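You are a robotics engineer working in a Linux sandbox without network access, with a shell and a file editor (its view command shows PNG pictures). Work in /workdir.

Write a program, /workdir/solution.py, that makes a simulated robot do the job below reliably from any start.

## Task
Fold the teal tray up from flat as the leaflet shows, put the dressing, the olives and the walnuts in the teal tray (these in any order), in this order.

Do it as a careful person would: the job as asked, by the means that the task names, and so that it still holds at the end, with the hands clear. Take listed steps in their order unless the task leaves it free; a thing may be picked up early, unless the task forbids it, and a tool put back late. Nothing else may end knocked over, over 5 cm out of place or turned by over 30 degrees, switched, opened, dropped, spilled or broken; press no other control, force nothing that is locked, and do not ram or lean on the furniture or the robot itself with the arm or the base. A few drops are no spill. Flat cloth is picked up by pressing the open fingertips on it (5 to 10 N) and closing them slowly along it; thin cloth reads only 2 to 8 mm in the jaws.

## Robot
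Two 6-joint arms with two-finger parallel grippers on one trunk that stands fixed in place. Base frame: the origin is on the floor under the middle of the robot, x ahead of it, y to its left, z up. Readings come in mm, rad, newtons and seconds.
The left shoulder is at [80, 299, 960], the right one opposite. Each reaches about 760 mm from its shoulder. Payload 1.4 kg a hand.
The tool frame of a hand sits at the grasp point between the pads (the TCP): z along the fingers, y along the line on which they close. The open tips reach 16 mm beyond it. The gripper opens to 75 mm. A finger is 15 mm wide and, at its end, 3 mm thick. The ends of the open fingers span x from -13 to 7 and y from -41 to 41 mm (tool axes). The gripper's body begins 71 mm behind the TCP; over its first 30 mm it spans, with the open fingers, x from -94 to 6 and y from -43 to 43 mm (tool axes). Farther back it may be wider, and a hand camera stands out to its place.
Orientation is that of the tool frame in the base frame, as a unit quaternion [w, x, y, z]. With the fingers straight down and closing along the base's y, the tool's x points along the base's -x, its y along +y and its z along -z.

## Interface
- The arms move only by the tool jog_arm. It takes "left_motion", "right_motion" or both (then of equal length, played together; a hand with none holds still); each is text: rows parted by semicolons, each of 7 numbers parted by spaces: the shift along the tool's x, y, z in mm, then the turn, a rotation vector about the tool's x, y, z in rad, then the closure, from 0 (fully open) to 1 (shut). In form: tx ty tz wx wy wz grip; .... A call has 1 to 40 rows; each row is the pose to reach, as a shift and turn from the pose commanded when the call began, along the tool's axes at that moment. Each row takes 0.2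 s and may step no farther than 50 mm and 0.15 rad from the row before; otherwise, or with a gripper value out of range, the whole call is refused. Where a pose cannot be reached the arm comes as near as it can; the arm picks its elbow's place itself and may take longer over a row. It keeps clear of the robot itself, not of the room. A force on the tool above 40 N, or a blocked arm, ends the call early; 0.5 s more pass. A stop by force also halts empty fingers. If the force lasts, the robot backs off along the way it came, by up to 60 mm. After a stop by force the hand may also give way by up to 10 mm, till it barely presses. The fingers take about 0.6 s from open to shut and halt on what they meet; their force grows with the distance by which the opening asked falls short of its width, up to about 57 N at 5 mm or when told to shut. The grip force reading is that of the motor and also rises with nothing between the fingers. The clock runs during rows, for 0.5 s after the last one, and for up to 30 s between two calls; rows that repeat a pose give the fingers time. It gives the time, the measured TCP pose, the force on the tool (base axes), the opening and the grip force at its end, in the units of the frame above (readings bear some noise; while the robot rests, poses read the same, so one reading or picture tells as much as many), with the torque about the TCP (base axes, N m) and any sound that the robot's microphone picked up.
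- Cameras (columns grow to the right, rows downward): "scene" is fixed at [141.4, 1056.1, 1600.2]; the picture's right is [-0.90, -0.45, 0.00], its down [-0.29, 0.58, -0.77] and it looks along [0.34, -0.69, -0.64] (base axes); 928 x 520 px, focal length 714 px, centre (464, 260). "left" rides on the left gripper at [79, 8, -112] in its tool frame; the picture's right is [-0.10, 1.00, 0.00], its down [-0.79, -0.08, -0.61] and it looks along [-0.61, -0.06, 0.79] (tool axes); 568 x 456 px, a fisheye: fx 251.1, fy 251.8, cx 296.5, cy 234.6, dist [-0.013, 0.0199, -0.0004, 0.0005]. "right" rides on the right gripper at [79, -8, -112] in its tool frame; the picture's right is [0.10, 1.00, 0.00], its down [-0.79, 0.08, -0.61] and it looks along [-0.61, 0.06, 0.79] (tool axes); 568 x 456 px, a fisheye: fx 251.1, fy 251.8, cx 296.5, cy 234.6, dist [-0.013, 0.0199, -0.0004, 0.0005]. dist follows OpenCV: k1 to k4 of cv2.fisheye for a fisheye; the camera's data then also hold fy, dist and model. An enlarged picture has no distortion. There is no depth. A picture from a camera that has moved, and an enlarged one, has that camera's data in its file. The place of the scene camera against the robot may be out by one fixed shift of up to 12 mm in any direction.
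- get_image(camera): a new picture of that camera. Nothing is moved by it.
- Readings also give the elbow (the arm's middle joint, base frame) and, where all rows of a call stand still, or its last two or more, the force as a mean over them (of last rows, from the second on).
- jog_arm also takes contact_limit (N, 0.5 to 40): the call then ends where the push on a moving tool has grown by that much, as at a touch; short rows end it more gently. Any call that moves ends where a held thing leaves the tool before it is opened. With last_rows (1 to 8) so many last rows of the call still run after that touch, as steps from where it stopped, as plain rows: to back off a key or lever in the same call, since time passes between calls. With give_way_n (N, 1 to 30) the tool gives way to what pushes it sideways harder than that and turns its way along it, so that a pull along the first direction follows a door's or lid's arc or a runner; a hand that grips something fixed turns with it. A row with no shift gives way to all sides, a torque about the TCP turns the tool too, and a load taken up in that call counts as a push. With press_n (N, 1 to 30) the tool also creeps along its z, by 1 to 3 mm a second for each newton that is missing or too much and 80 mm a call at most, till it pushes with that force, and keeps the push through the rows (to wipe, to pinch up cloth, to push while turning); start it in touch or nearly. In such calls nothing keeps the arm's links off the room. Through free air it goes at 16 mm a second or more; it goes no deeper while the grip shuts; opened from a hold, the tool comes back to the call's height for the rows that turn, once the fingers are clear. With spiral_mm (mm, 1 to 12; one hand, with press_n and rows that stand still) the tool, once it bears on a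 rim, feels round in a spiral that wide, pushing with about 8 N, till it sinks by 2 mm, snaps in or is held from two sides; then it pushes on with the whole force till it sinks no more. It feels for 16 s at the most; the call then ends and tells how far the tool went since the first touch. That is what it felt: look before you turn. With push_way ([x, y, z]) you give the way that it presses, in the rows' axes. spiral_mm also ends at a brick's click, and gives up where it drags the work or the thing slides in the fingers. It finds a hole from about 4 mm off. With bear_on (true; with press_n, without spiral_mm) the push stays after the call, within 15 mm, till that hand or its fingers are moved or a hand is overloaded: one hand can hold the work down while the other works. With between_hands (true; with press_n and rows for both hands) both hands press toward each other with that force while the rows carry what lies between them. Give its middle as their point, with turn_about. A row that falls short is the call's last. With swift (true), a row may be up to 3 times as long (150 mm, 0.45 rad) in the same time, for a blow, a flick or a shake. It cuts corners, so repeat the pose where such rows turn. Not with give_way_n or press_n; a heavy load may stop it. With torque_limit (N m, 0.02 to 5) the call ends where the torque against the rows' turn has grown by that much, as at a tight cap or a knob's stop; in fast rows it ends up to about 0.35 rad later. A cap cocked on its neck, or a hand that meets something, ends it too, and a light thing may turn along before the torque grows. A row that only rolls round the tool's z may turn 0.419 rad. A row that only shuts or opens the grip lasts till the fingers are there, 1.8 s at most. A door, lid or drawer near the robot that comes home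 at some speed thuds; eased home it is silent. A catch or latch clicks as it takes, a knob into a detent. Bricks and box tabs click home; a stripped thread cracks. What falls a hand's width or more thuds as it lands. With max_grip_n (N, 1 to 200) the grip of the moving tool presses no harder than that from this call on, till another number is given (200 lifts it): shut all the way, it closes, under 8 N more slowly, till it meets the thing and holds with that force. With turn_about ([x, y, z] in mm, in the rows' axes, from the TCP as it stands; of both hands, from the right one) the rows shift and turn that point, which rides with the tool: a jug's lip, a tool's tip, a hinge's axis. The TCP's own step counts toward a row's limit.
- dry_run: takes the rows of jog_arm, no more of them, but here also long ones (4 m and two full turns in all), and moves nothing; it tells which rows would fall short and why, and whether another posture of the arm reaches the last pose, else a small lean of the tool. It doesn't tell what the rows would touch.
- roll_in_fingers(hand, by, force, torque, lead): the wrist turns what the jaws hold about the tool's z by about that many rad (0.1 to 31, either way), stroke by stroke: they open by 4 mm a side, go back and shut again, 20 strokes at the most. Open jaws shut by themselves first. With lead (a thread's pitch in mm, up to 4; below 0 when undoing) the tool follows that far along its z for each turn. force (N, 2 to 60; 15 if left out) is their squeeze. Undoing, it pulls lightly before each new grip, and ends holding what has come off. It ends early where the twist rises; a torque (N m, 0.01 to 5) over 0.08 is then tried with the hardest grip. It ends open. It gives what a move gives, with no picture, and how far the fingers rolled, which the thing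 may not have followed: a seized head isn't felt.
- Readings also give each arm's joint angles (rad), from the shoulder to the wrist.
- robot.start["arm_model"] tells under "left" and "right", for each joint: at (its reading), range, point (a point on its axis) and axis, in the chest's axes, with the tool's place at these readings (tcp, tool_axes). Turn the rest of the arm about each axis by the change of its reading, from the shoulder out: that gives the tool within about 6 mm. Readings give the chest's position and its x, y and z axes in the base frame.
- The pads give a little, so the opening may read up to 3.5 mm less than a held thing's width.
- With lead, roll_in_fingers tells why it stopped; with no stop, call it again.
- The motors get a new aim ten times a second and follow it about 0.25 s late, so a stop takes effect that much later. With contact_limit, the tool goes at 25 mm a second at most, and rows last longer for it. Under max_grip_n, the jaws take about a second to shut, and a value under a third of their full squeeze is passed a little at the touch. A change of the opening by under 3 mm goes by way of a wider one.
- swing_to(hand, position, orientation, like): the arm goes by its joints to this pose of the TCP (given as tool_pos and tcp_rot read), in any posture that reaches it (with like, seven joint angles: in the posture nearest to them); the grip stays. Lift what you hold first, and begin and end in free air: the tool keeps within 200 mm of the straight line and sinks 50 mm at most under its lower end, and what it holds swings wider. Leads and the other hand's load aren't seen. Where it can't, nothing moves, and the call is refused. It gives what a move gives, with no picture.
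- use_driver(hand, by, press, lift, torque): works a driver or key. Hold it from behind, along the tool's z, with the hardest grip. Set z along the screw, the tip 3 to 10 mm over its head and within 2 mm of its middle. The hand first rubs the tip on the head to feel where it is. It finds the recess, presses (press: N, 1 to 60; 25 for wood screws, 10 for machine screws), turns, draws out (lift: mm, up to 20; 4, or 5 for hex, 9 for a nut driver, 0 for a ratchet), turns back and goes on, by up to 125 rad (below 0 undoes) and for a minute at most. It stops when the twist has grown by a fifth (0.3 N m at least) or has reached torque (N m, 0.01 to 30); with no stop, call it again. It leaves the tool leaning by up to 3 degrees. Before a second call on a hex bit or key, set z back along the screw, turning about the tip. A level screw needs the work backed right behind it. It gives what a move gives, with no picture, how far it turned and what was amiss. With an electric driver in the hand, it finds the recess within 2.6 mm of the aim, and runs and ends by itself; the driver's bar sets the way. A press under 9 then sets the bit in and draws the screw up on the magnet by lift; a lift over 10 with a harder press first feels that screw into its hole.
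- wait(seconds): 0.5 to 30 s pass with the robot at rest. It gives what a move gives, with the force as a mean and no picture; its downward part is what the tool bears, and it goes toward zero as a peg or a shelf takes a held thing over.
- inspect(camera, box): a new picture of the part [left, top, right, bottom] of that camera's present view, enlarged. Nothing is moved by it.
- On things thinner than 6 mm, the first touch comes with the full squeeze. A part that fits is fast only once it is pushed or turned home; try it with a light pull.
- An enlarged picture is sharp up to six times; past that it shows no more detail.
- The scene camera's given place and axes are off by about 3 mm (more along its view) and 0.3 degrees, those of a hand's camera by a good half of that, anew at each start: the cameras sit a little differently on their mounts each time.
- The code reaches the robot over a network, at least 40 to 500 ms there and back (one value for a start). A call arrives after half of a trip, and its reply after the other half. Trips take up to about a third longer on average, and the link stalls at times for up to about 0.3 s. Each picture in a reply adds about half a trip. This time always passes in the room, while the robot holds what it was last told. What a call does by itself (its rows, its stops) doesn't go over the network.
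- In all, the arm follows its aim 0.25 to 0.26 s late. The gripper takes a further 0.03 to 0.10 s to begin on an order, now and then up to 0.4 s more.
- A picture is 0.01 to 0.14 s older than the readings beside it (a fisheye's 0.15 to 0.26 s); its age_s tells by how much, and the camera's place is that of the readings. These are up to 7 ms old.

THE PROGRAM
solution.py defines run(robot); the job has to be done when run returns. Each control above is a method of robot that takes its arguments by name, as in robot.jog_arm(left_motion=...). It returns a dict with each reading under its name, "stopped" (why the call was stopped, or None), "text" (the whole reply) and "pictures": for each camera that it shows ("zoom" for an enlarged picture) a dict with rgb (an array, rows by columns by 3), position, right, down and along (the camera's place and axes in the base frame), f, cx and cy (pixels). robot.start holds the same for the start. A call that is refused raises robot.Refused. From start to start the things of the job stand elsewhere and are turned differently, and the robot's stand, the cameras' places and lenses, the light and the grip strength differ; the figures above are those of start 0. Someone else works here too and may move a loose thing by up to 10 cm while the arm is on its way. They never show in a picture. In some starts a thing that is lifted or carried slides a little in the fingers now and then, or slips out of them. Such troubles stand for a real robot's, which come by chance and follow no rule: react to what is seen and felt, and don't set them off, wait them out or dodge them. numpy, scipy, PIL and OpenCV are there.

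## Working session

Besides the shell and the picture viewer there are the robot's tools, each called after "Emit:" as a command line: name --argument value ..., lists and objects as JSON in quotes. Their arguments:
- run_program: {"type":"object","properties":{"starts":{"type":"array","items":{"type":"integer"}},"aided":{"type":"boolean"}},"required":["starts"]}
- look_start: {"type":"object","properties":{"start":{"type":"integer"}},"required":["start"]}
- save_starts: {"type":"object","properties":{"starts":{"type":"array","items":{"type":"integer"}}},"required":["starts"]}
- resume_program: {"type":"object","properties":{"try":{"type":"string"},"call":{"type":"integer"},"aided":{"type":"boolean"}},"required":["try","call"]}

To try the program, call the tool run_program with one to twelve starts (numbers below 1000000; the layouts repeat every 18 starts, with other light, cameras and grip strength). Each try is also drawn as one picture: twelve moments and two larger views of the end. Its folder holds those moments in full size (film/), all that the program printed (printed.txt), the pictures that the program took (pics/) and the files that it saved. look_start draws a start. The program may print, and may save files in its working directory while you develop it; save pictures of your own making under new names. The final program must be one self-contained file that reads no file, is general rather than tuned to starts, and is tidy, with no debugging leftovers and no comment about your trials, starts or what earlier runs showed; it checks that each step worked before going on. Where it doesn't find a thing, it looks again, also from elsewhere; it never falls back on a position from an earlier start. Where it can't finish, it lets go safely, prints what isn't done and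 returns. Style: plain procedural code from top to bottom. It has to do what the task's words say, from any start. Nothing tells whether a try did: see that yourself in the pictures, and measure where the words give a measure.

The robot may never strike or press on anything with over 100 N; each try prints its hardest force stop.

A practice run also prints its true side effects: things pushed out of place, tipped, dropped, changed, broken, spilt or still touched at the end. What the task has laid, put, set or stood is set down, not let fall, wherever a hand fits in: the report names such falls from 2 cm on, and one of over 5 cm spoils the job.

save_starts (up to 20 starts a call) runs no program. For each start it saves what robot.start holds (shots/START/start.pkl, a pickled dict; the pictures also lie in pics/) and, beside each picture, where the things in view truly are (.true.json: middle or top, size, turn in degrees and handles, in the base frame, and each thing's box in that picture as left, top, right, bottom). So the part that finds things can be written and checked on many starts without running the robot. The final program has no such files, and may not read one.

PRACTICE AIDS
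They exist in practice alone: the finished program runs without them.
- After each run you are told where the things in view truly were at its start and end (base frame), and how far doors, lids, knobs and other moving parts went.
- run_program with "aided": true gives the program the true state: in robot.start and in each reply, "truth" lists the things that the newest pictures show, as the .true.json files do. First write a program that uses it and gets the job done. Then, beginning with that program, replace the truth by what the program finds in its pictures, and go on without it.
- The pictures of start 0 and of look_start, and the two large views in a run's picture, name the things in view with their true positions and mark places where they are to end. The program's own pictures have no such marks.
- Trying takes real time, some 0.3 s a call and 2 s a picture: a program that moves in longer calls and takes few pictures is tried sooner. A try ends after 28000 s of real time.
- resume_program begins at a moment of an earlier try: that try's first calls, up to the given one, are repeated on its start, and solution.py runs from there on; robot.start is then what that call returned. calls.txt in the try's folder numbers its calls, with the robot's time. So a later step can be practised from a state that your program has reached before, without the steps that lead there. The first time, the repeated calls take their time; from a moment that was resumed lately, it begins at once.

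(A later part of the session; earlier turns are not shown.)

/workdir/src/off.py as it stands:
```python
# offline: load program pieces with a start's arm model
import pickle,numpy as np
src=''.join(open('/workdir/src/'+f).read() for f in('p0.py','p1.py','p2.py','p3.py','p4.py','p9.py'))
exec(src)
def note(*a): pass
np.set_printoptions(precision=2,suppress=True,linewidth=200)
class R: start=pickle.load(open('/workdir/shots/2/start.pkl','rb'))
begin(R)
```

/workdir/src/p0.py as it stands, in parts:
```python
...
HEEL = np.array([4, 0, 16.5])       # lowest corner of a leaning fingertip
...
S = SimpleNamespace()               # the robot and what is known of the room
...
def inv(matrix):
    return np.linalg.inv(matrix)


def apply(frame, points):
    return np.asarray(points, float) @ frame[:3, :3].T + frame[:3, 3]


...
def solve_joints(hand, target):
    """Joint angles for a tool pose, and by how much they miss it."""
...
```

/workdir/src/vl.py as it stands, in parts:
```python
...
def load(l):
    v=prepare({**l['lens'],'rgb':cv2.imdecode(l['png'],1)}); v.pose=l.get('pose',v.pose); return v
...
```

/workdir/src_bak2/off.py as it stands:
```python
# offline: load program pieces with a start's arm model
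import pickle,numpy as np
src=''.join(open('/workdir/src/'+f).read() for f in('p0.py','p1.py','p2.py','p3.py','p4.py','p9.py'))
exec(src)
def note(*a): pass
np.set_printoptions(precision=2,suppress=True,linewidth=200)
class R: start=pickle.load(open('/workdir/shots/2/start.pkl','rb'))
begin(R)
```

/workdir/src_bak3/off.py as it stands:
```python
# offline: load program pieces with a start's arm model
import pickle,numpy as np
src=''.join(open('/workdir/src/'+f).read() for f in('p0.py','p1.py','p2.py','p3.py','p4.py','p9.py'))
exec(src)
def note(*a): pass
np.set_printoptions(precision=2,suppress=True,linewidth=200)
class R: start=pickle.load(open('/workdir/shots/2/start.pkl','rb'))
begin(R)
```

Emit:
run_program --starts '[1,7,17,10,15]' --aided true

```text
start 1: the program crashed; ended at 213 s after 147 calls; force stops 5, the hardest at 52 N; side effects: none; picture: runs/076_start1/film.png
truly, at the start (base frame, mm): teal tray middle [381.0, 89.0, 741.0], turned -50.0 degrees; dressing middle [462.0, -272.0, 796.0], turned -159.0 degrees; teal tray inside top [384.0, 91.0, 742.0], turned -50.0 degrees; olives middle [385.0, -248.0, 790.0], turned -151.0 degrees; walnuts middle [309.0, -225.0, 783.0], turned -143.0 degrees; teal tray left outer wall middle [299.0, 186.0, 741.0], turned to 0.0 degrees (shut 90.0, open 0.0); teal tray left front ear middle [252.0, 140.0, 741.0], turned to 0.0 degrees (shut 90.0, open 0.0); teal tray left wall top middle [284.0, 203.0, 741.0], turned to -0.0 degrees (shut 90.0, open 0.0); teal tray front wall middle [330.0, 45.0, 741.0], turned to -0.0 degrees (shut 90.0, open 0.0); teal tray left inner wall middle [269.0, 221.0, 741.0], turned to -0.0 degrees (shut 90.0, open 0.0); teal tray left back ear middle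 [352.0, 225.0, 741.0], turned to 0.0 degrees (shut 90.0, open 0.0); teal tray back wall middle [432.0, 132.0, 741.0], turned to -0.0 degrees (shut 90.0, open 0.0); teal tray right front ear middle [411.0, -47.0, 741.0], turned to 0.0 degrees (shut 90.0, open 0.0); teal tray right outer wall middle [463.0, -8.0, 741.0], turned to 0.0 degrees (shut 90.0, open 0.0); prep board middle [385.0, -248.0, 746.0], turned -107.0 degrees; teal tray right back ear middle [510.0, 38.0, 741.0], turned to 0.0 degrees (shut 90.0, open 0.0)
truly, at the end (base frame, mm): teal tray middle [320.0, 135.0, 741.0], turned -57.0 degrees; dressing middle [462.0, -272.0, 796.0], turned -159.0 degrees; teal tray inside top [323.0, 137.0, 742.0], turned -57.0 degrees; olives middle [385.0, -248.0, 790.0], turned -151.0 degrees; walnuts middle [309.0, -225.0, 783.0], turned -143.0 degrees; teal tray left outer wall middle [251.0, 241.0, 741.0], turned to 0.0 degrees (shut 90.0, open 0.0); teal tray left wall top middle [238.0, 261.0, 741.0], turned to 0.7 degrees (shut 90.0, open 0.0); teal tray left inner wall middle [226.0, 280.0, 741.0], turned to -0.0 degrees (shut 90.0, open 0.0); teal tray left front ear middle [198.0, 202.0, 741.0], turned to 0.2 degrees (shut 90.0, open 0.0); teal tray left back ear middle [308.0, 273.0, 741.0], turned to 0.1 degrees (shut 90.0, open 0.0); teal tray front wall middle [264.0, 98.0, 741.0], turned to 0.1 degrees (shut 90.0, open 0.0); teal tray back wall middle [376.0, 171.0, 741.0], turned to 0.0 degrees (shut 90.0, open 0.0); prep board middle [385.0, -248.0, 746.0], turned -107.0 degrees; teal tray right outer wall middle [389.0, 28.0, 741.0], turned to -0.0 degrees (shut 90.0, open 0.0); teal tray right front ear middle [332.0, -4.0, 741.0], turned to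 0.3 degrees (shut 90.0, open 0.0); teal tray right back ear middle [442.0, 68.0, 741.0], turned to 0.4 degrees (shut 90.0, open 0.0)
truly, parts that move: teal tray left outer wall turns from 90 (shut) to 0 (open) degrees: 0 at the start, 0 to 0.2 on the way, 0 at the end; teal tray left front ear turns from 90 (shut) to 0 (open) degrees: 0 at the start, 0 to 0.2 on the way, 0.2 at the end; teal tray left wall top turns from 90 (shut) to 0 (open) degrees: -0 at the start, -0 to 0.7 on the way, 0.7 at the end; teal tray front wall turns from 90 (shut) to 0 (open) degrees: -0 at the start, -0 to 0.1 on the way, 0.1 at the end; teal tray left inner wall turns from 90 (shut) to 0 (open) degrees: -0 at the start, -0 to -0 on the way, -0 at the end; teal tray left back ear turns from 90 (shut) to 0 (open) degrees: 0 at the start, 0 to 0.2 on the way, 0.1 at the end; teal tray back wall turns from 90 (shut) to 0 (open) degrees: -0 at the start, -0 to 0.1 on the way, 0 at the end; teal tray right front ear turns from 90 (shut) to 0 (open) degrees: 0 at the start, 0 to 0.3 on the way, 0.3 at the end
Traceback (most recent call last):
  File "solution.py", line 1345, in run
    slide_blank(on_table(x, y, 93))
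    ~~~~~~~~~~~^^^^^^^^^^^^^^^^^^^^
  File "solution.py", line 786, in slide_blank
    raise RuntimeError('the blank could not be slid into reach')
RuntimeError: the blank could not be slid into reach

start 7: the program ran to its end; ended at 100 s after 53 calls; force stops 0; side effects: none; picture: runs/076_start7/film.png
truly, at the start (base frame, mm): teal tray middle [329.0, 133.0, 741.0], turned 44.0 degrees; dressing middle [361.0, -265.0, 796.0], turned 50.0 degrees; teal tray inside top [326.0, 136.0, 742.0], turned 44.0 degrees; olives middle [440.0, -248.0, 790.0], turned 58.0 degrees; walnuts middle [518.0, -231.0, 783.0], turned 66.0 degrees; teal tray back wall middle [283.0, 182.0, 741.0], turned to -0.0 degrees (shut 90.0, open 0.0); teal tray right outer wall middle [421.0, 221.0, 741.0], turned to 0.0 degrees (shut 90.0, open 0.0); teal tray right back ear middle [372.0, 265.0, 741.0], turned to 0.0 degrees (shut 90.0, open 0.0); teal tray front wall middle [376.0, 85.0, 741.0], turned to -0.0 degrees (shut 90.0, open 0.0); teal tray right wall top middle [438.0, 238.0, 741.0], turned to -0.0 degrees (shut 90.0, open 0.0); teal tray right front ear middle [463.0, 171.0, 741.0], turned to 0.0 degrees (shut 90.0, open 0.0); teal tray right inner wall middle [454.0, 253.0, 741.0], turned to -0.0 degrees (shut 90.0, open 0.0); teal tray left outer wall middle [238.0, 46.0, 741.0], turned to 0.0 degrees (shut 90.0, open 0.0); teal tray left back ear middle [196.0, 96.0, 741.0], turned to 0.0 degrees (shut 90.0, open 0.0); teal tray left front ear middle [286.0, 1.0, 741.0], turned to 0.0 degrees (shut 90.0, open 0.0); teal tray left wall top middle [221.0, 29.0, 741.0], turned to -0.0 degrees (shut 90.0, open 0.0)
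truly, at the end (base frame, mm): teal tray middle [338.0, 144.0, 741.0], turned 93.0 degrees; dressing middle [361.0, -265.0, 796.0], turned 50.0 degrees; teal tray inside top [334.0, 143.0, 742.0], turned 93.0 degrees; olives middle [440.0, -248.0, 790.0], turned 58.0 degrees; walnuts middle [518.0, -231.0, 783.0], turned 66.0 degrees; teal tray left outer wall middle [346.0, 17.0, 741.0], turned to -0.0 degrees (shut 90.0, open 0.0); teal tray right outer wall middle [331.0, 270.0, 741.0], turned to -0.0 degrees (shut 90.0, open 0.0); teal tray left wall top middle [347.0, -6.0, 741.0], turned to 0.7 degrees (shut 90.0, open 0.0); teal tray left back ear middle [281.0, 17.0, 741.0], turned to 0.1 degrees (shut 90.0, open 0.0); teal tray left front ear middle [411.0, 25.0, 741.0], turned to 0.1 degrees (shut 90.0, open 0.0); teal tray right wall top middle [329.0, 294.0, 741.0], turned to 1.2 degrees (shut 90.0, open 0.0); teal tray right front ear middle [396.0, 270.0, 741.0], turned to 0.1 degrees (shut 90.0, open 0.0); teal tray right back ear middle [266.0, 262.0, 741.0], turned to 0.1 degrees (shut 90.0, open 0.0); teal tray left inner wall middle [349.0, -29.0, 741.0], turned to -0.0 degrees (shut 90.0, open 0.0); teal tray right inner wall middle [328.0, 316.0, 742.0], turned to -0.0 degrees (shut 90.0, open 0.0); teal tray front wall middle [405.0, 148.0, 741.0], turned to 0.2 degrees (shut 90.0, open 0.0)
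truly, parts that move: teal tray back wall turns from 90 (shut) to 0 (open) degrees: -0 at the start, -0 to 0.2 on the way, 0.2 at the end; teal tray right outer wall turns from 90 (shut) to 0 (open) degrees: 0 at the start, -0.1 to 0 on the way, -0 at the end; teal tray right back ear turns from 90 (shut) to 0 (open) degrees: 0 at the start, 0 to 0.1 on the way, 0.1 at the end; teal tray front wall turns from 90 (shut) to 0 (open) degrees: -0 at the start, -0 to 0.2 on the way, 0.2 at the end; teal tray right wall top turns from 90 (shut) to 0 (open) degrees: -0 at the start, -0 to 1.3 on the way, 1.2 at the end; teal tray right front ear turns from 90 (shut) to 0 (open) degrees: 0 at the start, 0 to 0.1 on the way, 0.1 at the end; teal tray right inner wall turns from 90 (shut) to 0 (open) degrees: -0 at the start, -0 to -0 on the way, -0 at the end; teal tray left outer wall turns from 90 (shut) to 0 (open) degrees: 0 at the start, -0.1 to 0 on the way, -0 at the end

start 17: the program crashed; ended at 241 s after 212 calls; force stops 3, the hardest at 84 N; side effects: none; picture: runs/076_start17/film.png
truly, at the start (base frame, mm): teal tray middle [442.0, 24.0, 741.0], turned -36.0 degrees; dressing middle [527.0, -262.0, 796.0], turned 8.0 degrees; teal tray inside top [444.0, 27.0, 742.0], turned -36.0 degrees; olives middle [597.0, -301.0, 790.0], turned 16.0 degrees; walnuts middle [666.0, -341.0, 783.0], turned 24.0 degrees; teal tray left wall top middle [320.0, 112.0, 741.0], turned to -0.0 degrees (shut 90.0, open 0.0); teal tray left outer wall middle [339.0, 98.0, 741.0], turned to 0.0 degrees (shut 90.0, open 0.0); teal tray left inner wall middle [302.0, 125.0, 741.0], turned to -0.0 degrees (shut 90.0, open 0.0); teal tray left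 front ear middle [304.0, 42.0, 741.0], turned to 0.0 degrees (shut 90.0, open 0.0); teal tray left back ear middle [381.0, 148.0, 741.0], turned to 0.0 degrees (shut 90.0, open 0.0); teal tray front wall middle [403.0, -31.0, 741.0], turned to -0.0 degrees (shut 90.0, open 0.0); teal tray back wall middle [481.0, 78.0, 741.0], turned to -0.0 degrees (shut 90.0, open 0.0); teal tray right outer wall middle [545.0, -50.0, 741.0], turned to 0.0 degrees (shut 90.0, open 0.0); teal tray right front ear middle [503.0, -101.0, 741.0], turned to 0.0 degrees (shut 90.0, open 0.0); teal tray right back ear middle [580.0, 5.0, 741.0], turned to 0.0 degrees (shut 90.0, open 0.0); teal tray right wall top middle [564.0, -64.0, 741.0], turned to -0.0 degrees (shut 90.0, open 0.0)
truly, at the end (base frame, mm): teal tray middle [405.0, 111.0, 741.0], turned -37.0 degrees; dressing middle [527.0, -262.0, 796.0], turned 8.0 degrees; teal tray inside top [407.0, 114.0, 742.0], turned -37.0 degrees; olives middle [597.0, -301.0, 790.0], turned 16.0 degrees; walnuts middle [666.0, -341.0, 783.0], turned 24.0 degrees; teal tray left outer wall middle [303.0, 187.0, 741.0], turned to -0.0 degrees (shut 90.0, open 0.0); teal tray left wall top middle [284.0, 201.0, 741.0], turned to 0.5 degrees (shut 90.0, open 0.0); teal tray left inner wall middle [266.0, 215.0, 741.0], turned to 0.0 degrees (shut 90.0, open 0.0); teal tray left back ear middle [346.0, 237.0, 741.0], turned to 0.0 degrees (shut 90.0, open 0.0); teal tray left front ear middle [268.0, 132.0, 741.0], turned to 0.2 degrees (shut 90.0, open 0.0); teal tray right outer wall middle [507.0, 35.0, 741.0], turned to -0.0 degrees (shut 90.0, open 0.0); teal tray right wall top middle [525.0, 21.0, 741.0], turned to 1.3 degrees (shut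 90.0, open 0.0); teal tray right inner wall middle [543.0, 7.0, 742.0], turned to 0.2 degrees (shut 90.0, open 0.0); teal tray right front ear middle [464.0, -15.0, 742.0], turned to 1.4 degrees (shut 90.0, open 0.0); teal tray right back ear middle [542.0, 90.0, 742.0], turned to 1.4 degrees (shut 90.0, open 0.0); teal tray back wall middle [445.0, 165.0, 741.0], turned to 0.4 degrees (shut 90.0, open 0.0)
truly, parts that move: teal tray left wall top turns from 90 (shut) to 0 (open) degrees: -0 at the start, -0 to 0.5 on the way, 0.5 at the end; teal tray left outer wall turns from 90 (shut) to 0 (open) degrees: 0 at the start, -0.1 to 0.2 on the way, -0 at the end; teal tray left inner wall turns from 90 (shut) to 0 (open) degrees: -0 at the start, -0 to -0 on the way, 0 at the end; teal tray left front ear turns from 90 (shut) to 0 (open) degrees: 0 at the start, 0 to 0.2 on the way, 0.2 at the end; teal tray left back ear turns from 90 (shut) to 0 (open) degrees: 0 at the start, 0 to 0 on the way, 0 at the end; teal tray front wall turns from 90 (shut) to 0 (open) degrees: -0 at the start, -0 to 0.9 on the way, 0.9 at the end; teal tray back wall turns from 90 (shut) to 0 (open) degrees: -0 at the start, -0 to 0.4 on the way, 0.4 at the end; teal tray right outer wall turns from 90 (shut) to 0 (open) degrees: 0 at the start, 0 to 0.9 on the way, -0 at the end
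Traceback (most recent call last):
  File "solution.py", line 1345, in run
    slide_blank(on_table(x, y, 93))
    ~~~~~~~~~~~^^^^^^^^^^^^^^^^^^^^
  File "solution.py", line 786, in slide_blank
    raise RuntimeError('the blank could not be slid into reach')
RuntimeError: the blank could not be slid into reach

start 10: the program ran to its end; ended at 48 s after 30 calls; force stops 0; side effects: none; picture: runs/076_start10/film.png
truly, at the start (base frame, mm): teal tray middle [375.0, 18.0, 741.0], turned 94.0 degrees; dressing middle [318.0, -372.0, 796.0], turned 51.0 degrees; teal tray inside top [371.0, 18.0, 742.0], turned 94.0 degrees; olives middle [396.0, -354.0, 790.0], turned 59.0 degrees; walnuts middle [474.0, -336.0, 783.0], turned 67.0 degrees; teal tray back wall middle [308.0, 14.0, 741.0], turned to -0.0 degrees (shut 90.0, open 0.0); teal tray left back ear middle [318.0, -108.0, 741.0], turned to 0.0 degrees (shut 90.0, open 0.0); teal tray right back ear middle [302.0, 136.0, 741.0], turned to 0.0 degrees (shut 90.0, open 0.0); teal tray left outer wall middle [383.0, -108.0, 741.0], turned to 0.0 degrees (shut 90.0, open 0.0); teal tray front wall middle [442.0, 23.0, 741.0], turned to -0.0 degrees (shut 90.0, open 0.0); teal tray right outer wall middle [367.0, 145.0, 741.0], turned to 0.0 degrees (shut 90.0, open 0.0); teal tray left wall top middle [385.0, -132.0, 741.0], turned to -0.0 degrees (shut 90.0, open 0.0); teal tray right wall top middle [365.0, 168.0, 741.0], turned to -0.0 degrees (shut 90.0, open 0.0); teal tray left inner wall middle [386.0, -154.0, 741.0], turned to -0.0 degrees (shut 90.0, open 0.0); teal tray left front ear middle [448.0, -100.0, 741.0], turned to 0.0 degrees (shut 90.0, open 0.0); teal tray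 right inner wall middle [364.0, 191.0, 741.0], turned to -0.0 degrees (shut 90.0, open 0.0)
truly, at the end (base frame, mm): teal tray middle [347.0, 133.0, 741.0], turned 95.0 degrees; dressing middle [318.0, -372.0, 796.0], turned 51.0 degrees; teal tray inside top [343.0, 133.0, 742.0], turned 95.0 degrees; olives middle [396.0, -354.0, 790.0], turned 59.0 degrees; walnuts middle [474.0, -336.0, 783.0], turned 67.0 degrees; teal tray left outer wall middle [357.0, 7.0, 741.0], turned to 0.1 degrees (shut 90.0, open 0.0); teal tray left wall top middle [359.0, -17.0, 741.0], turned to -0.0 degrees (shut 90.0, open 0.0); teal tray left front ear middle [422.0, 16.0, 741.0], turned to 0.3 degrees (shut 90.0, open 0.0); teal tray right outer wall middle [337.0, 260.0, 741.0], turned to 0.2 degrees (shut 90.0, open 0.0); teal tray left back ear middle [292.0, 6.0, 741.0], turned to 0.4 degrees (shut 90.0, open 0.0); teal tray left inner wall middle [361.0, -39.0, 741.0], turned to -0.0 degrees (shut 90.0, open 0.0); teal tray right wall top middle [335.0, 283.0, 741.0], turned to -0.0 degrees (shut 90.0, open 0.0); teal tray right front ear middle [402.0, 261.0, 741.0], turned to 0.3 degrees (shut 90.0, open 0.0); teal tray right back ear middle [272.0, 250.0, 741.0], turned to 0.3 degrees (shut 90.0, open 0.0); teal tray front wall middle [414.0, 138.0, 741.0], turned to 0.5 degrees (shut 90.0, open 0.0); teal tray back wall middle [280.0, 128.0, 741.0], turned to 0.5 degrees (shut 90.0, open 0.0)
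truly, parts that move: teal tray back wall turns from 90 (shut) to 0 (open) degrees: -0 at the start, -0 to 0.5 on the way, 0.5 at the end; teal tray left back ear turns from 90 (shut) to 0 (open) degrees: 0 at the start, 0 to 0.4 on the way, 0.4 at the end; teal tray right back ear turns from 90 (shut) to 0 (open) degrees: 0 at the start, 0 to 0.3 on the way, 0.3 at the end; teal tray left outer wall turns from 90 (shut) to 0 (open) degrees: 0 at the start, 0 to 0.1 on the way, 0.1 at the end; teal tray front wall turns from 90 (shut) to 0 (open) degrees: -0 at the start, -0 to 0.5 on the way, 0.5 at the end; teal tray right outer wall turns from 90 (shut) to 0 (open) degrees: 0 at the start, 0 to 0.2 on the way, 0.2 at the end; teal tray left wall top turns from 90 (shut) to 0 (open) degrees: -0 at the start, -0 to -0 on the way, -0 at the end; teal tray right wall top turns from 90 (shut) to 0 (open) degrees: -0 at the start, -0 to -0 on the way, -0 at the end

start 15: the program ran to its end; ended at 110 s after 65 calls; force stops 0; side effects: none; picture: runs/076_start15/film.png
truly, at the start (base frame, mm): teal tray middle [482.0, 46.0, 741.0], turned -51.0 degrees; dressing middle [743.0, -198.0, 796.0], turned -138.0 degrees; teal tray inside top [485.0, 48.0, 742.0], turned -51.0 degrees; olives middle [663.0, -203.0, 790.0], turned -130.0 degrees; walnuts middle [584.0, -208.0, 783.0], turned -122.0 degrees; teal tray left front ear middle [354.0, 100.0, 741.0], turned to 0.0 degrees (shut 90.0, open 0.0); teal tray left inner wall middle [373.0, 181.0, 741.0], turned to -0.0 degrees (shut 90.0, open 0.0); teal tray left wall top middle [388.0, 163.0, 741.0], turned to -0.0 degrees (shut 90.0, open 0.0); teal tray left outer wall middle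 [402.0, 145.0, 741.0], turned to 0.0 degrees (shut 90.0, open 0.0); teal tray front wall middle [429.0, 4.0, 741.0], turned to -0.0 degrees (shut 90.0, open 0.0); teal tray left back ear middle [456.0, 182.0, 741.0], turned to 0.0 degrees (shut 90.0, open 0.0); teal tray back wall middle [534.0, 88.0, 741.0], turned to -0.0 degrees (shut 90.0, open 0.0); teal tray right front ear middle [507.0, -91.0, 741.0], turned to 0.0 degrees (shut 90.0, open 0.0); teal tray right outer wall middle [561.0, -53.0, 741.0], turned to 0.0 degrees (shut 90.0, open 0.0)
truly, at the end (base frame, mm): teal tray middle [405.0, 138.0, 741.0], turned -84.0 degrees; dressing middle [743.0, -198.0, 796.0], turned -138.0 degrees; teal tray inside top [409.0, 138.0, 742.0], turned -84.0 degrees; olives middle [663.0, -203.0, 790.0], turned -130.0 degrees; walnuts middle [584.0, -208.0, 783.0], turned -122.0 degrees; teal tray right outer wall middle [418.0, 11.0, 741.0], turned to -0.0 degrees (shut 90.0, open 0.0); teal tray left outer wall middle [391.0, 264.0, 741.0], turned to -0.0 degrees (shut 90.0, open 0.0); teal tray right wall top middle [420.0, -12.0, 741.0], turned to 0.5 degrees (shut 90.0, open 0.0); teal tray right back ear middle [482.0, 23.0, 741.0], turned to 0.2 degrees (shut 90.0, open 0.0); teal tray right front ear middle [353.0, 9.0, 741.0], turned to 0.5 degrees (shut 90.0, open 0.0); teal tray left wall top middle [389.0, 287.0, 741.0], turned to 0.5 degrees (shut 90.0, open 0.0); teal tray left back ear middle [457.0, 266.0, 741.0], turned to 0.4 degrees (shut 90.0, open 0.0); teal tray right inner wall middle [423.0, -34.0, 741.0], turned to 0.0 degrees (shut 90.0, open 0.0); teal tray left front ear middle [327.0, 253.0, 741.0], turned to 0.3 degrees (shut 90.0,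 open 0.0); teal tray left inner wall middle [386.0, 310.0, 741.0], turned to -0.0 degrees (shut 90.0, open 0.0); teal tray back wall middle [471.0, 145.0, 741.0], turned to 0.5 degrees (shut 90.0, open 0.0)
truly, parts that move: teal tray left front ear turns from 90 (shut) to 0 (open) degrees: 0 at the start, 0 to 0.3 on the way, 0.3 at the end; teal tray left inner wall turns from 90 (shut) to 0 (open) degrees: -0 at the start, -0 to -0 on the way, -0 at the end; teal tray left wall top turns from 90 (shut) to 0 (open) degrees: -0 at the start, -0 to 0.5 on the way, 0.5 at the end; teal tray left outer wall turns from 90 (shut) to 0 (open) degrees: 0 at the start, -0.1 to 0.2 on the way, -0 at the end; teal tray front wall turns from 90 (shut) to 0 (open) degrees: -0 at the start, -0 to 0.3 on the way, 0.3 at the end; teal tray left back ear turns from 90 (shut) to 0 (open) degrees: 0 at the start, 0 to 0.4 on the way, 0.4 at the end; teal tray back wall turns from 90 (shut) to 0 (open) degrees: -0 at the start, -0 to 0.5 on the way, 0.5 at the end; teal tray right front ear turns from 90 (shut) to 0 (open) degrees: 0 at the start, 0 to 0.6 on the way, 0.5 at the end
```

```bash
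cd /workdir; for d in runs/076_start17 runs/076_start1 runs/076_start7; do echo "== $d"; grep -e slide -e short -e '  !' $d/log.txt | sed -e 's/array//g' | cut -c1-190 | head -34; done
```

```text
== runs/076_start17
7 10s slide [-79. 114.   0.] -50.36020954349041 (442 24 y144 t0) W -0 -0
12 17s short {'left': ([ 1.,  0., -0.])} [[0.8, 0.2, 13.1]] (442 24 y144 t0) W 0 0
13 21s short {'left': ([-11.,  14.,   0.])} [[0.5, -5.9, 13.4]] (414 97 y144 t0) W 0 0
14 22s short {'left': ([-3., -3.,  0.])} [[3.7, -4.1, 12.6]] (409 110 y144 t0) W 0 0
17 26s slide [-43.  25.   0.] -49.97421610865385 (407 111 y144 t0) W 0 0
28 43s   ! ["right hand out of reach, approached as far as the arm can: row 2 (row 2: the arm can't take that pose from this posture; short by 7.0 mm and 0.017 rad", 'stopped in row 3 (right
30 46s   ! ["right hand out of reach, approached as far as the arm can: row 4 (row 4: the arm can't take that pose from this posture; short by 16.0 mm and 0.035 ra", 'stopped in row 5 (right
32 51s   ! ['stopped in row 17 (right hand): the arm was blocked; the commanded pose is now the measured one']
33 52s   ! ['right hand out of reach, approached as far as the arm can: row 1 (row 1: joint 3, 4 at its end (1 is at the shoulder); short by 7.0 mm and 0.0 rad)']
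34 53s   ! ['right hand out of reach, approached as far as the arm can: row 1 (row 1: joint 3, 4 at its end (1 is at the shoulder); short by 7.0 mm and 0.0 rad)']
36 55s slide [-43.  28.   0.] -49.547489361885084 (406 110 y143 t0) W 0 0
41 62s   ! ['right hand out of reach, approached as far as the arm can: row 1 (row 1: joint 3, 4 at its end (1 is at the shoulder); short by 6.0 mm and 0.017 rad)']
43 63s   ! ['right hand out of reach, approached as far as the arm can: row 1 (row 1: joint 3, 4 at its end (1 is at the shoulder); short by 5.0 mm and 0.017 rad)']
45 64s   ! ['right hand out of reach, approached as far as the arm can: row 1 (row 1: joint 3, 4 at its end (1 is at the shoulder); short by 5.0 mm and 0.035 rad)']
47 66s   ! ['right hand out of reach, approached as far as the arm can: row 1 (row 1: joint 3, 4 at its end (1 is at the shoulder); short by 6.0 mm and 0.035 rad)']
49 67s   ! ['right hand out of reach, approached as far as the arm can: row 1 (row 1: joint 3, 4 at its end (1 is at the shoulder); short by 9.0 mm and 0.035 rad)']
51 68s   ! ['right hand out of reach, approached as far as the arm can: row 1 (row 1: joint 3, 4 at its end (1 is at the shoulder); short by 6.0 mm and 0.017 rad)']
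53 70s   ! ['right hand out of reach, approached as far as the arm can: row 1 (row 1: joint 3, 4 at its end (1 is at the shoulder); short by 6.0 mm and 0.017 rad)']
55 71s   ! ['right hand out of reach, approached as far as the arm can: row 1 (row 1: joint 3, 4 at its end (1 is at the shoulder); short by 8.0 mm and 0.035 rad)']
57 72s   ! ['right hand out of reach, approached as far as the arm can: row 2 (row 2: joint 3, 4 at its end (1 is at the shoulder); short by 8.0 mm and 0.0 rad)']
57 72s short {'left': ([ -0.,   0., -13.]), 'right': ([   0.,    1., -200.])} [[-0.2, -0.2, 0.1], [3.3, 2.2, 2.7]] (406 110 y143 t0) W 0 0
58 74s   ! ['right hand out of reach, approached as far as the arm can: row 1 (row 1: joint 3, 4 at its end (1 is at the shoulder); short by 8.0 mm and 0.0 rad)']
58 74s short {'left': ([49., 77.,  0.]), 'right': ([-135.,  -20.,    0.])} [[-0.6, 0.4, 0.6], [-2.9, -1.8, -1.9]] (406 110 y143 t0) W 0 0
59 75s   ! ["right hand out of reach, approached as far as the arm can: row 2 (row 2: the arm can't take that pose from this posture; short by 10.0 mm and 0.0 rad)"]
60 78s   ! ['stopped in row 12 (right hand): the arm was blocked; the commanded pose is now the measured one']
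65 86s slide [-41.  24.   0.] -49.67210974638908 (406 110 y143 t0) W 0 0
74 99s   ! ['stopped in row 3 (right hand): the force on the tool passed its limit at 50 N (the readings are from after the stop); the commanded pose is now the me']
76 103s   ! ["right hand out of reach, approached as far as the arm can: row 1 (row 1: the arm can't take that pose from this posture; short by 4.0 mm and 0.0 rad)", 'stopped in row 2 (right
78 105s   ! ["right hand out of reach, approached as far as the arm can: row 4 (row 4: the arm can't take that pose from this posture; short by 19.0 mm and 0.052 ra", 'stopped in row 5 (righ
80 111s   ! ['stopped in row 17 (right hand): the arm was blocked; the commanded pose is now the measured one']
81 112s   ! ['right hand out of reach, approached as far as the arm can: row 1 (row 1: joint 3 at its end (1 is at the shoulder); short by 5.0 mm and 0.0 rad)']
82 113s   ! ['right hand out of reach, approached as far as the arm can: row 1 (row 1: joint 3 at its end (1 is at the shoulder); short by 4.0 mm and 0.0 rad)']
83 114s   ! ['left hand out of reach, approached as far as the arm can: row 5 (row 5: the arm would meet the other arm; short by 12.0 mm and 0.0 rad)']
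85 116s   ! ['left hand out of reach, approached as far as the arm can: row 1 (row 1: the arm would meet the other arm; short by 12.0 mm and 0.0 rad)']
== runs/076_start1
5 8s slide [-35.  56.  -0.] -37.180274259691004 (381 89 y130 t0) W -0 -0
10 15s short {'left': ([ 3., -1.,  3.])} [[0.2, -0.2, 8.6]] (381 89 y130 t0) W 0 0
11 18s short {'left': ([-10.,  10.,   0.])} [[3.1, -3.6, 13.0]] (366 120 y130 t0) W 0 0
12 19s short {'left': ([-2., -1.,  0.])} [[2.9, -5.5, 12.6]] (362 127 y130 t0) W 0 0
15 23s slide [-14.  15.  -0.] -37.26163326557878 (361 128 y130 t0) W 0 0
24 37s   ! ["left hand out of reach, approached as far as the arm can: row 1 (row 1: the arm would meet the robot's body; short by 4.0 mm and 0.0 rad)"]
24 37s short {'left': ([  0.,   0., -14.]), 'right': ([-0.,  0., -9.])} [[-1.6, 1.6, 1.1], [-2.3, -2.3, 0.7]] (361 128 y130 t0) W 0 0
25 41s short {'left': ([-10.,  -2.,   0.]), 'right': ([-9., -3.,  0.])} [[-1.7, -1.5, 1.2], [7.0, 0.1, 13.4]] (310 129 y123 t0) W 0 0
26 42s short {'left': ([-11.,  -1.,   0.]), 'right': ([ 1., -2.,  0.])} [[2.0, -0.6, 10.1], [5.1, 2.0, 13.4]] (300 128 y123 t0) W 0 0
27 44s short {'left': ([-10.,   0.,   0.]), 'right': ([ 1., -2.,  0.])} [[1.4, 1.0, 12.1], [4.5, 1.5, 11.1]] (300 128 y123 t0) W 0 0
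34 56s slide [48. 18. -0.] -29.47103315272105 (298 127 y123 t0) W 0 0
39 65s short {'left': ([ 1., -2.,  2.])} [[0.9, -1.1, 10.6]] (298 127 y123 t0) W 0 0
40 67s short {'left': ([-2., -4.,  0.])} [[-4.5, -0.3, 7.7]] (319 134 y123 t0) W 0 0
43 71s slide [27. 11. -0.] -29.673956622706783 (319 134 y123 t0) W 0 0
46 76s   ! ["left hand out of reach, approached as far as the arm can: row 5 (row 5: the arm would meet the robot's body; short by 8.0 mm and 0.0 rad)"]
48 78s   ! ["left hand out of reach, approached as far as the arm can: row 1 (row 1: the arm would meet the robot's body; short by 5.0 mm and 0.0 rad)"]
50 79s   ! ["left hand out of reach, approached as far as the arm can: row 1 (row 1: the arm would meet the robot's body; short by 5.0 mm and 0.0 rad)"]
52 81s   ! ["left hand out of reach, approached as far as the arm can: row 1 (row 1: the arm would meet the robot's body; short by 5.0 mm and 0.0 rad)"]
58 89s   ! ["left hand out of reach, approached as far as the arm can: row 1 (row 1: the arm would meet the robot's body; short by 6.0 mm and 0.0 rad)"]
58 89s short {'left': ([  0.,  -0., -23.]), 'right': ([  1.,   0., -11.])} [[0.5, -0.1, -0.5], [-2.1, -3.0, 0.5]] (319 134 y123 t0) W 0 0
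59 90s   ! ["stopped in row 4 (left hand): the force on the tool passed its limit at 48 N (the readings are from after the stop) (hand on the robot's body); the co"]
59 90s short {'left': ([94., 26.,  0.]), 'right': ([-27.,  -3.,   0.])} [[-0.4, 0.0, 1.5], [0.7, 0.1, 4.0]] (320 134 y123 t0) W 0 0
60 92s   ! ["left hand out of reach, approached as far as the arm can: row 5 (row 5: the arm would meet the robot's body; short by 6.0 mm and 0.0 rad)"]
65 101s slide [26. 10. -0.] -29.74601021745724 (319 134 y123 t0) W 0 0
68 106s   ! ["left hand out of reach, approached as far as the arm can: row 5 (row 5: the arm would meet the robot's body; short by 9.0 mm and 0.0 rad)"]
70 108s   ! ["left hand out of reach, approached as far as the arm can: row 1 (row 1: the arm would meet the robot's body; short by 5.0 mm and 0.0 rad)"]
72 109s   ! ["left hand out of reach, approached as far as the arm can: row 1 (row 1: the arm would meet the robot's body; short by 4.0 mm and 0.0 rad)"]
74 111s   ! ["left hand out of reach, approached as far as the arm can: row 1 (row 1: the arm would meet the robot's body; short by 4.0 mm and 0.0 rad)"]
80 119s   ! ["left hand out of reach, approached as far as the arm can: row 1 (row 1: the arm would meet the robot's body; short by 5.0 mm and 0.0 rad)"]
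80 119s short {'left': ([  0.,  -0., -22.]), 'right': ([ -0.,   0., -11.])} [[-1.1, 0.3, 0.6], [0.1, -0.5, 0.6]] (319 134 y123 t0) W 0 0
81 120s   ! ["stopped in row 4 (left hand): the force on the tool passed its limit at 47 N (the readings are from after the stop) (hand on the robot's body); the co"]
81 120s short {'left': ([92., 24.,  0.]), 'right': ([-29.,  -4.,   0.])} [[-0.3, 0.7, 0.7], [2.9, 2.9, 3.8]] (320 134 y123 t0) W 0 0
82 122s   ! ["left hand out of reach, approached as far as the arm can: row 5 (row 5: the arm would meet the robot's body; short by 5.0 mm and 0.0 rad)"]
85 128s slide [27. 11. -0.] -29.721694017986863 (320 134 y123 t0) W 0 0
== runs/076_start7
5 8s slide [15. 12. -0.] 52.90826399590868 (329 133 y44 t0) W -0 -0
14 23s short {'left': ([ 0., -1., -0.]), 'right': ([1., 2., 2.])} [[1.5, -0.5, 10.5], [0.5, 1.2, 8.5]] (329 133 y44 t0) W 0 -0
15 28s short {'left': ([-16.,   6.,   0.]), 'right': ([1., 2., 0.])} [[5.3, -1.9, 12.8], [-3.9, -1.2, 6.1]] (337 143 y78 t0) W 0 -0
16 30s short {'left': ([-4.,  2.,  0.]), 'right': ([-2., -0.,  0.])} [[5.8, -3.0, 14.3], [-3.8, -1.7, 8.1]] (333 144 y81 t0) W 0 -0
20 38s slide [14. -3. -0.] 15.41740083058123 (329 146 y81 t0) W 0 0
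29 53s short {'left': ([ 1., -0., -0.]), 'right': ([1., 1., 2.])} [[0.2, -0.2, 9.7], [1.5, 1.7, 6.1]] (329 146 y81 t0) W 0 0
30 56s short {'left': ([-6.,  2.,  0.]), 'right': ([-1.,  3.,  0.])} [[4.9, -0.1, 10.4], [-2.7, -1.4, 5.8]] (338 144 y89 t0) W 0 0
31 57s short {'left': ([-3.,  1.,  0.]), 'right': ([-2.,  2.,  0.])} [[4.8, -0.7, 9.1], [-3.0, -1.6, 10.7]] (338 144 y89 t0) W 0 0
35 65s slide [ 6.  0. -0.] 7.039947132252436 (336 144 y90 t0) W 0 0
44 80s short {'left': ([ 1.,  0., -0.]), 'right': ([1., 1., 3.])} [[0.5, 0.2, 12.0], [-0.9, -1.7, 5.1]] (336 144 y90 t0) W 0 0
45 82s short {'left': ([-2.,  2.,  0.]), 'right': ([3., 2., 0.])} [[3.5, 0.5, 12.5], [-6.2, -3.0, 8.3]] (341 144 y92 t0) W 0 0
49 90s slide [ 4. -1. -0.] 3.1068190348736806 (338 144 y93 t0) W 0 0
```

```bash
cd /workdir; sed -n '/^17 /,/^36 /p' runs/076_start17/log.txt | cut -c1-420; sed -n '18,33p' runs/076_start17/calls.txt; ls runs/076_start17/film runs/076_start17/pics | head -40; sed -n '/^19 /,/^29 /p' runs/073_start17/log.txt | cut -c1-200
```

```text
17 26s    look l 166 0.97  d30 [ 29. -10. 107.] [-0. -2.] 
17 26s slide [-43.  25.   0.] -49.97421610865385 (407 111 y144 t0) W 0 0
19 28s    look l 163 0.95  d1 [123.  -1. 112.] [-0. -2.] 
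21 31s    look l 135 0.96  d1 [126.  -3.  14.] [-0. -2.] 
23 35s    look r 173 0.97  d29 [-137.   11.   97.] [0. 0.] 
25 38s    look r 42 0.83 BAD d88 [-109.   43.   20.] [-3.  5.] 
27 39s    look r 155 0.98  d10 [-119.   25.    1.] [-3.  5.] 
28 43s   ! ["right hand out of reach, approached as far as the arm can: row 2 (row 2: the arm can't take that pose from this posture; short by 7.0 mm and 0.017 rad", 'stopped in row 3 (right hand): the force on the tool passed its limit at 84 N (the readings are from after the stop); the commanded pose is now the me']
29 43s    look r 14 0.69 BAD d191 [-220.  -10.  -52.] [-3.  5.] 
30 46s   ! ["right hand out of reach, approached as far as the arm can: row 4 (row 4: the arm can't take that pose from this posture; short by 16.0 mm and 0.035 ra", 'stopped in row 5 (right hand): the arm was blocked; the commanded pose is now the measured one']
31 46s    look r 28 0.87 BAD d181 [-132. -152.  -28.] [-3.  5.] 
32 51s   ! ['stopped in row 17 (right hand): the arm was blocked; the commanded pose is now the measured one']
33 52s   ! ['right hand out of reach, approached as far as the arm can: row 1 (row 1: joint 3, 4 at its end (1 is at the shoulder); short by 7.0 mm and 0.0 rad)']
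34 53s   ! ['right hand out of reach, approached as far as the arm can: row 1 (row 1: joint 3, 4 at its end (1 is at the shoulder); short by 7.0 mm and 0.0 rad)']
36 55s    look l 143 0.97  d3 [  3.  -0. 110.] [-0. -2.] 
18 28.5 s jog_arm
19 28.6 s get_image
20 30.9 s jog_arm
21 31.1 s get_image
22 35.3 s jog_arm
23 35.4 s get_image
24 37.5 s jog_arm
25 37.7 s get_image
26 39.4 s jog_arm
27 39.5 s get_image
28 42.6 s jog_arm
29 42.8 s get_image
30 45.5 s jog_arm
31 45.6 s get_image
32 50.7 s jog_arm
33 51.8 s jog_arm
runs/076_start17/film:
00_0s.png
01_21s.png
02_43s.png
03_63s.png
04_80s.png
05_98s.png
06_111s.png
07_131s.png
08_153s.png
09_181s.png
10_214s.png
11_241s.png

runs/076_start17/pics:
000_left.json
000_left.png
000_right.json
000_right.png
000_scene.json
000_scene.png
001_left.json
001_left.png
003_right.json
003_right.png
006_right.json
006_right.png
008_left.json
008_left.png
011_left.json
011_left.png
013_left.json
013_left.png
021_left.json
021_left.png
023_left.json
023_left.png
025_left.json
025_left.png
028_right.json
19 30s    look l 163 0.97  d27 [23. -5. 91.] [-0. -2.] 
19 30s slide [-45.  20.   0.] -49.1803123960851 (410 117 y143 t0) W 0 0
21 32s    look l 169 0.95  d2 [123.  -1. 113.] [-0. -2.] 
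23 34s    look l 137 0.96  d3 [126.  -1.  16.] [-0. -2.] 
25 39s    look r 173 0.97  d30 [-138.   12.   95.] [0. 0.] 
27 41s    look r 151 0.98  d3 [-128.   -0.   19.] [-3.  5.] 
29 48s short {'left': array([21.,  1.,  0.]), 'right': array([-67., -28.,   0.])} [[-4.3, -0.2, 6.9], [8.1, -2.1, 16.2]] (394 150 y119 t0) W 0 0
```

View /workdir/runs/076_start17/film.png

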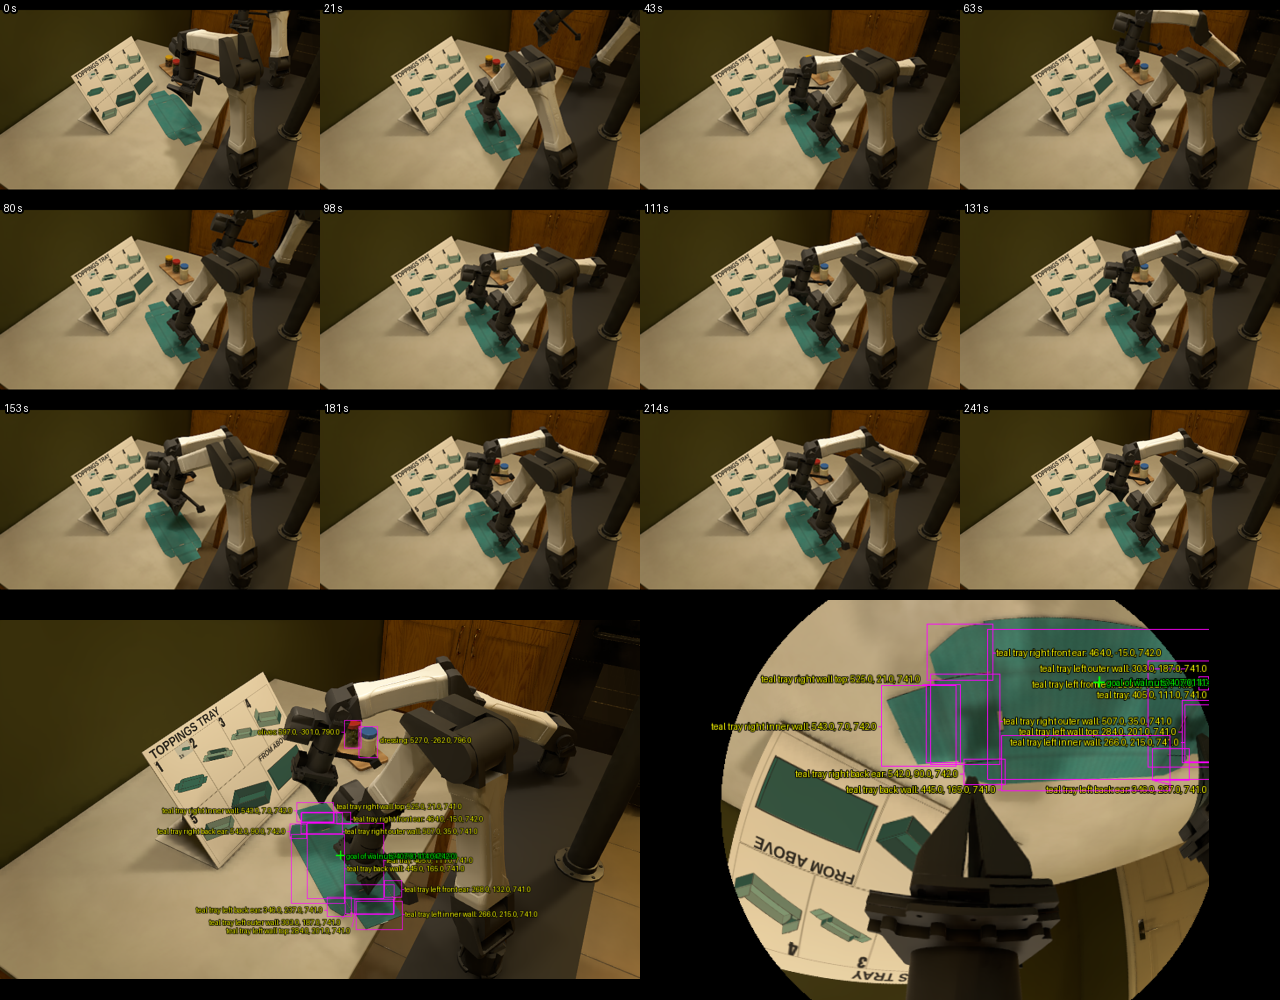

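```bash
cd /workdir/src; python3 vl.py 076_start17 23 25 27 29; cat > /tmp/t.py <<'EOF'
exec(open('/workdir/src/off.py').read())
for run,calls in (('076_start17',(23,25,27,29,31)),('073_start17',(25,27))):
  for l in pickle.load(open('/workdir/runs/%s/looks.pkl'%run,'rb')):
    if l['call'] in calls:
        T=l['tool']; j,m=solve_joints('right',T)
        print(run,l['call'],T[:3,3],'z',T[:3,2],'tilt',np.degrees(np.arccos(-T[2,2])).round(),'j',j,m.round(1),'prior',l['prior'][:3,3],'tip in prior',apply(inv(l['prior'])@T,HEEL))
print(S.arm['right'].limits, S.arm['right'].points)
EOF
python3 /tmp/t.py
```

```text
076_start17 23 [506.5  37.4 864.2] z [ 0.34  0.26 -0.9 ] tilt 25.0 j [0.65 1.02 0.78 0.9  1.57 0.  ] 0.0 prior [408.07 115.13 736.5 ] tip in prior [-126.33   -0.49  111.07]
076_start17 25 [519.24  65.06 802.22] z [ 0.26  0.2  -0.94] tilt 19.0 j [ 0.67  1.24  0.61  0.94  1.57 -0.01] 16.6 prior [404.41 128.86 750.81] tip in prior [-130.93  -17.65   34.53]
076_start17 27 [491.27  45.16 765.04] z [ 0.15  0.12 -0.98] tilt 11.0 j [0.67 1.58 0.03 1.33 1.57 0.  ] 17.6 prior [404.41 128.86 750.81] tip in prior [-119.25   17.32   -2.72]
076_start17 29 [463.15  20.88 716.58] z [ 0.01  0.01 -1.  ] tilt 1.0 j [0.67 1.67 0.03 1.41 1.57 0.01] 21.3 prior [410.09 135.62 746.75] tip in prior [-110.14   63.81  -46.72]
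076_start17 31 [481.63  38.05 742.21] z [ 0.09  0.07 -0.99] tilt 7.0 j [0.67 1.62 0.03 1.36 1.57 0.02] 20.9 prior [410.09 135.62 746.75] tip in prior [-115.16   37.26  -21.4 ]
073_start17 25 [507.3  41.7 863.5] z [ 0.34  0.26 -0.9 ] tilt 25.0 j [0.65 1.04 0.75 0.91 1.57 0.  ] 0.0 prior [410.44 120.31 737.24] tip in prior [-125.66   -0.64  109.64]
073_start17 27 [506.14  58.47 785.43] z [ 0.26  0.21 -0.94] tilt 19.0 j [ 0.68  1.42  0.29  1.09  1.57 -0.  ] 1.4 prior [406.98 135.85 752.29] tip in prior [-126.23    0.96   16.26]
[[-2.58  3.02]
 [-1.54  2.06]
 [ 0.03  3.05]
 [-1.54  1.54]
 [ 0.03  3.11]
 [-2.06  2.06]] [[  59.8 -300.   918.9]
 [  76.4 -311.1  959.8]
 [  93.7 -322.6 1223. ]
 [ 303.2 -462.6 1234.7]
 [ 336.1 -484.7 1160.8]
 [ 303.2 -463.  1125.4]]
```

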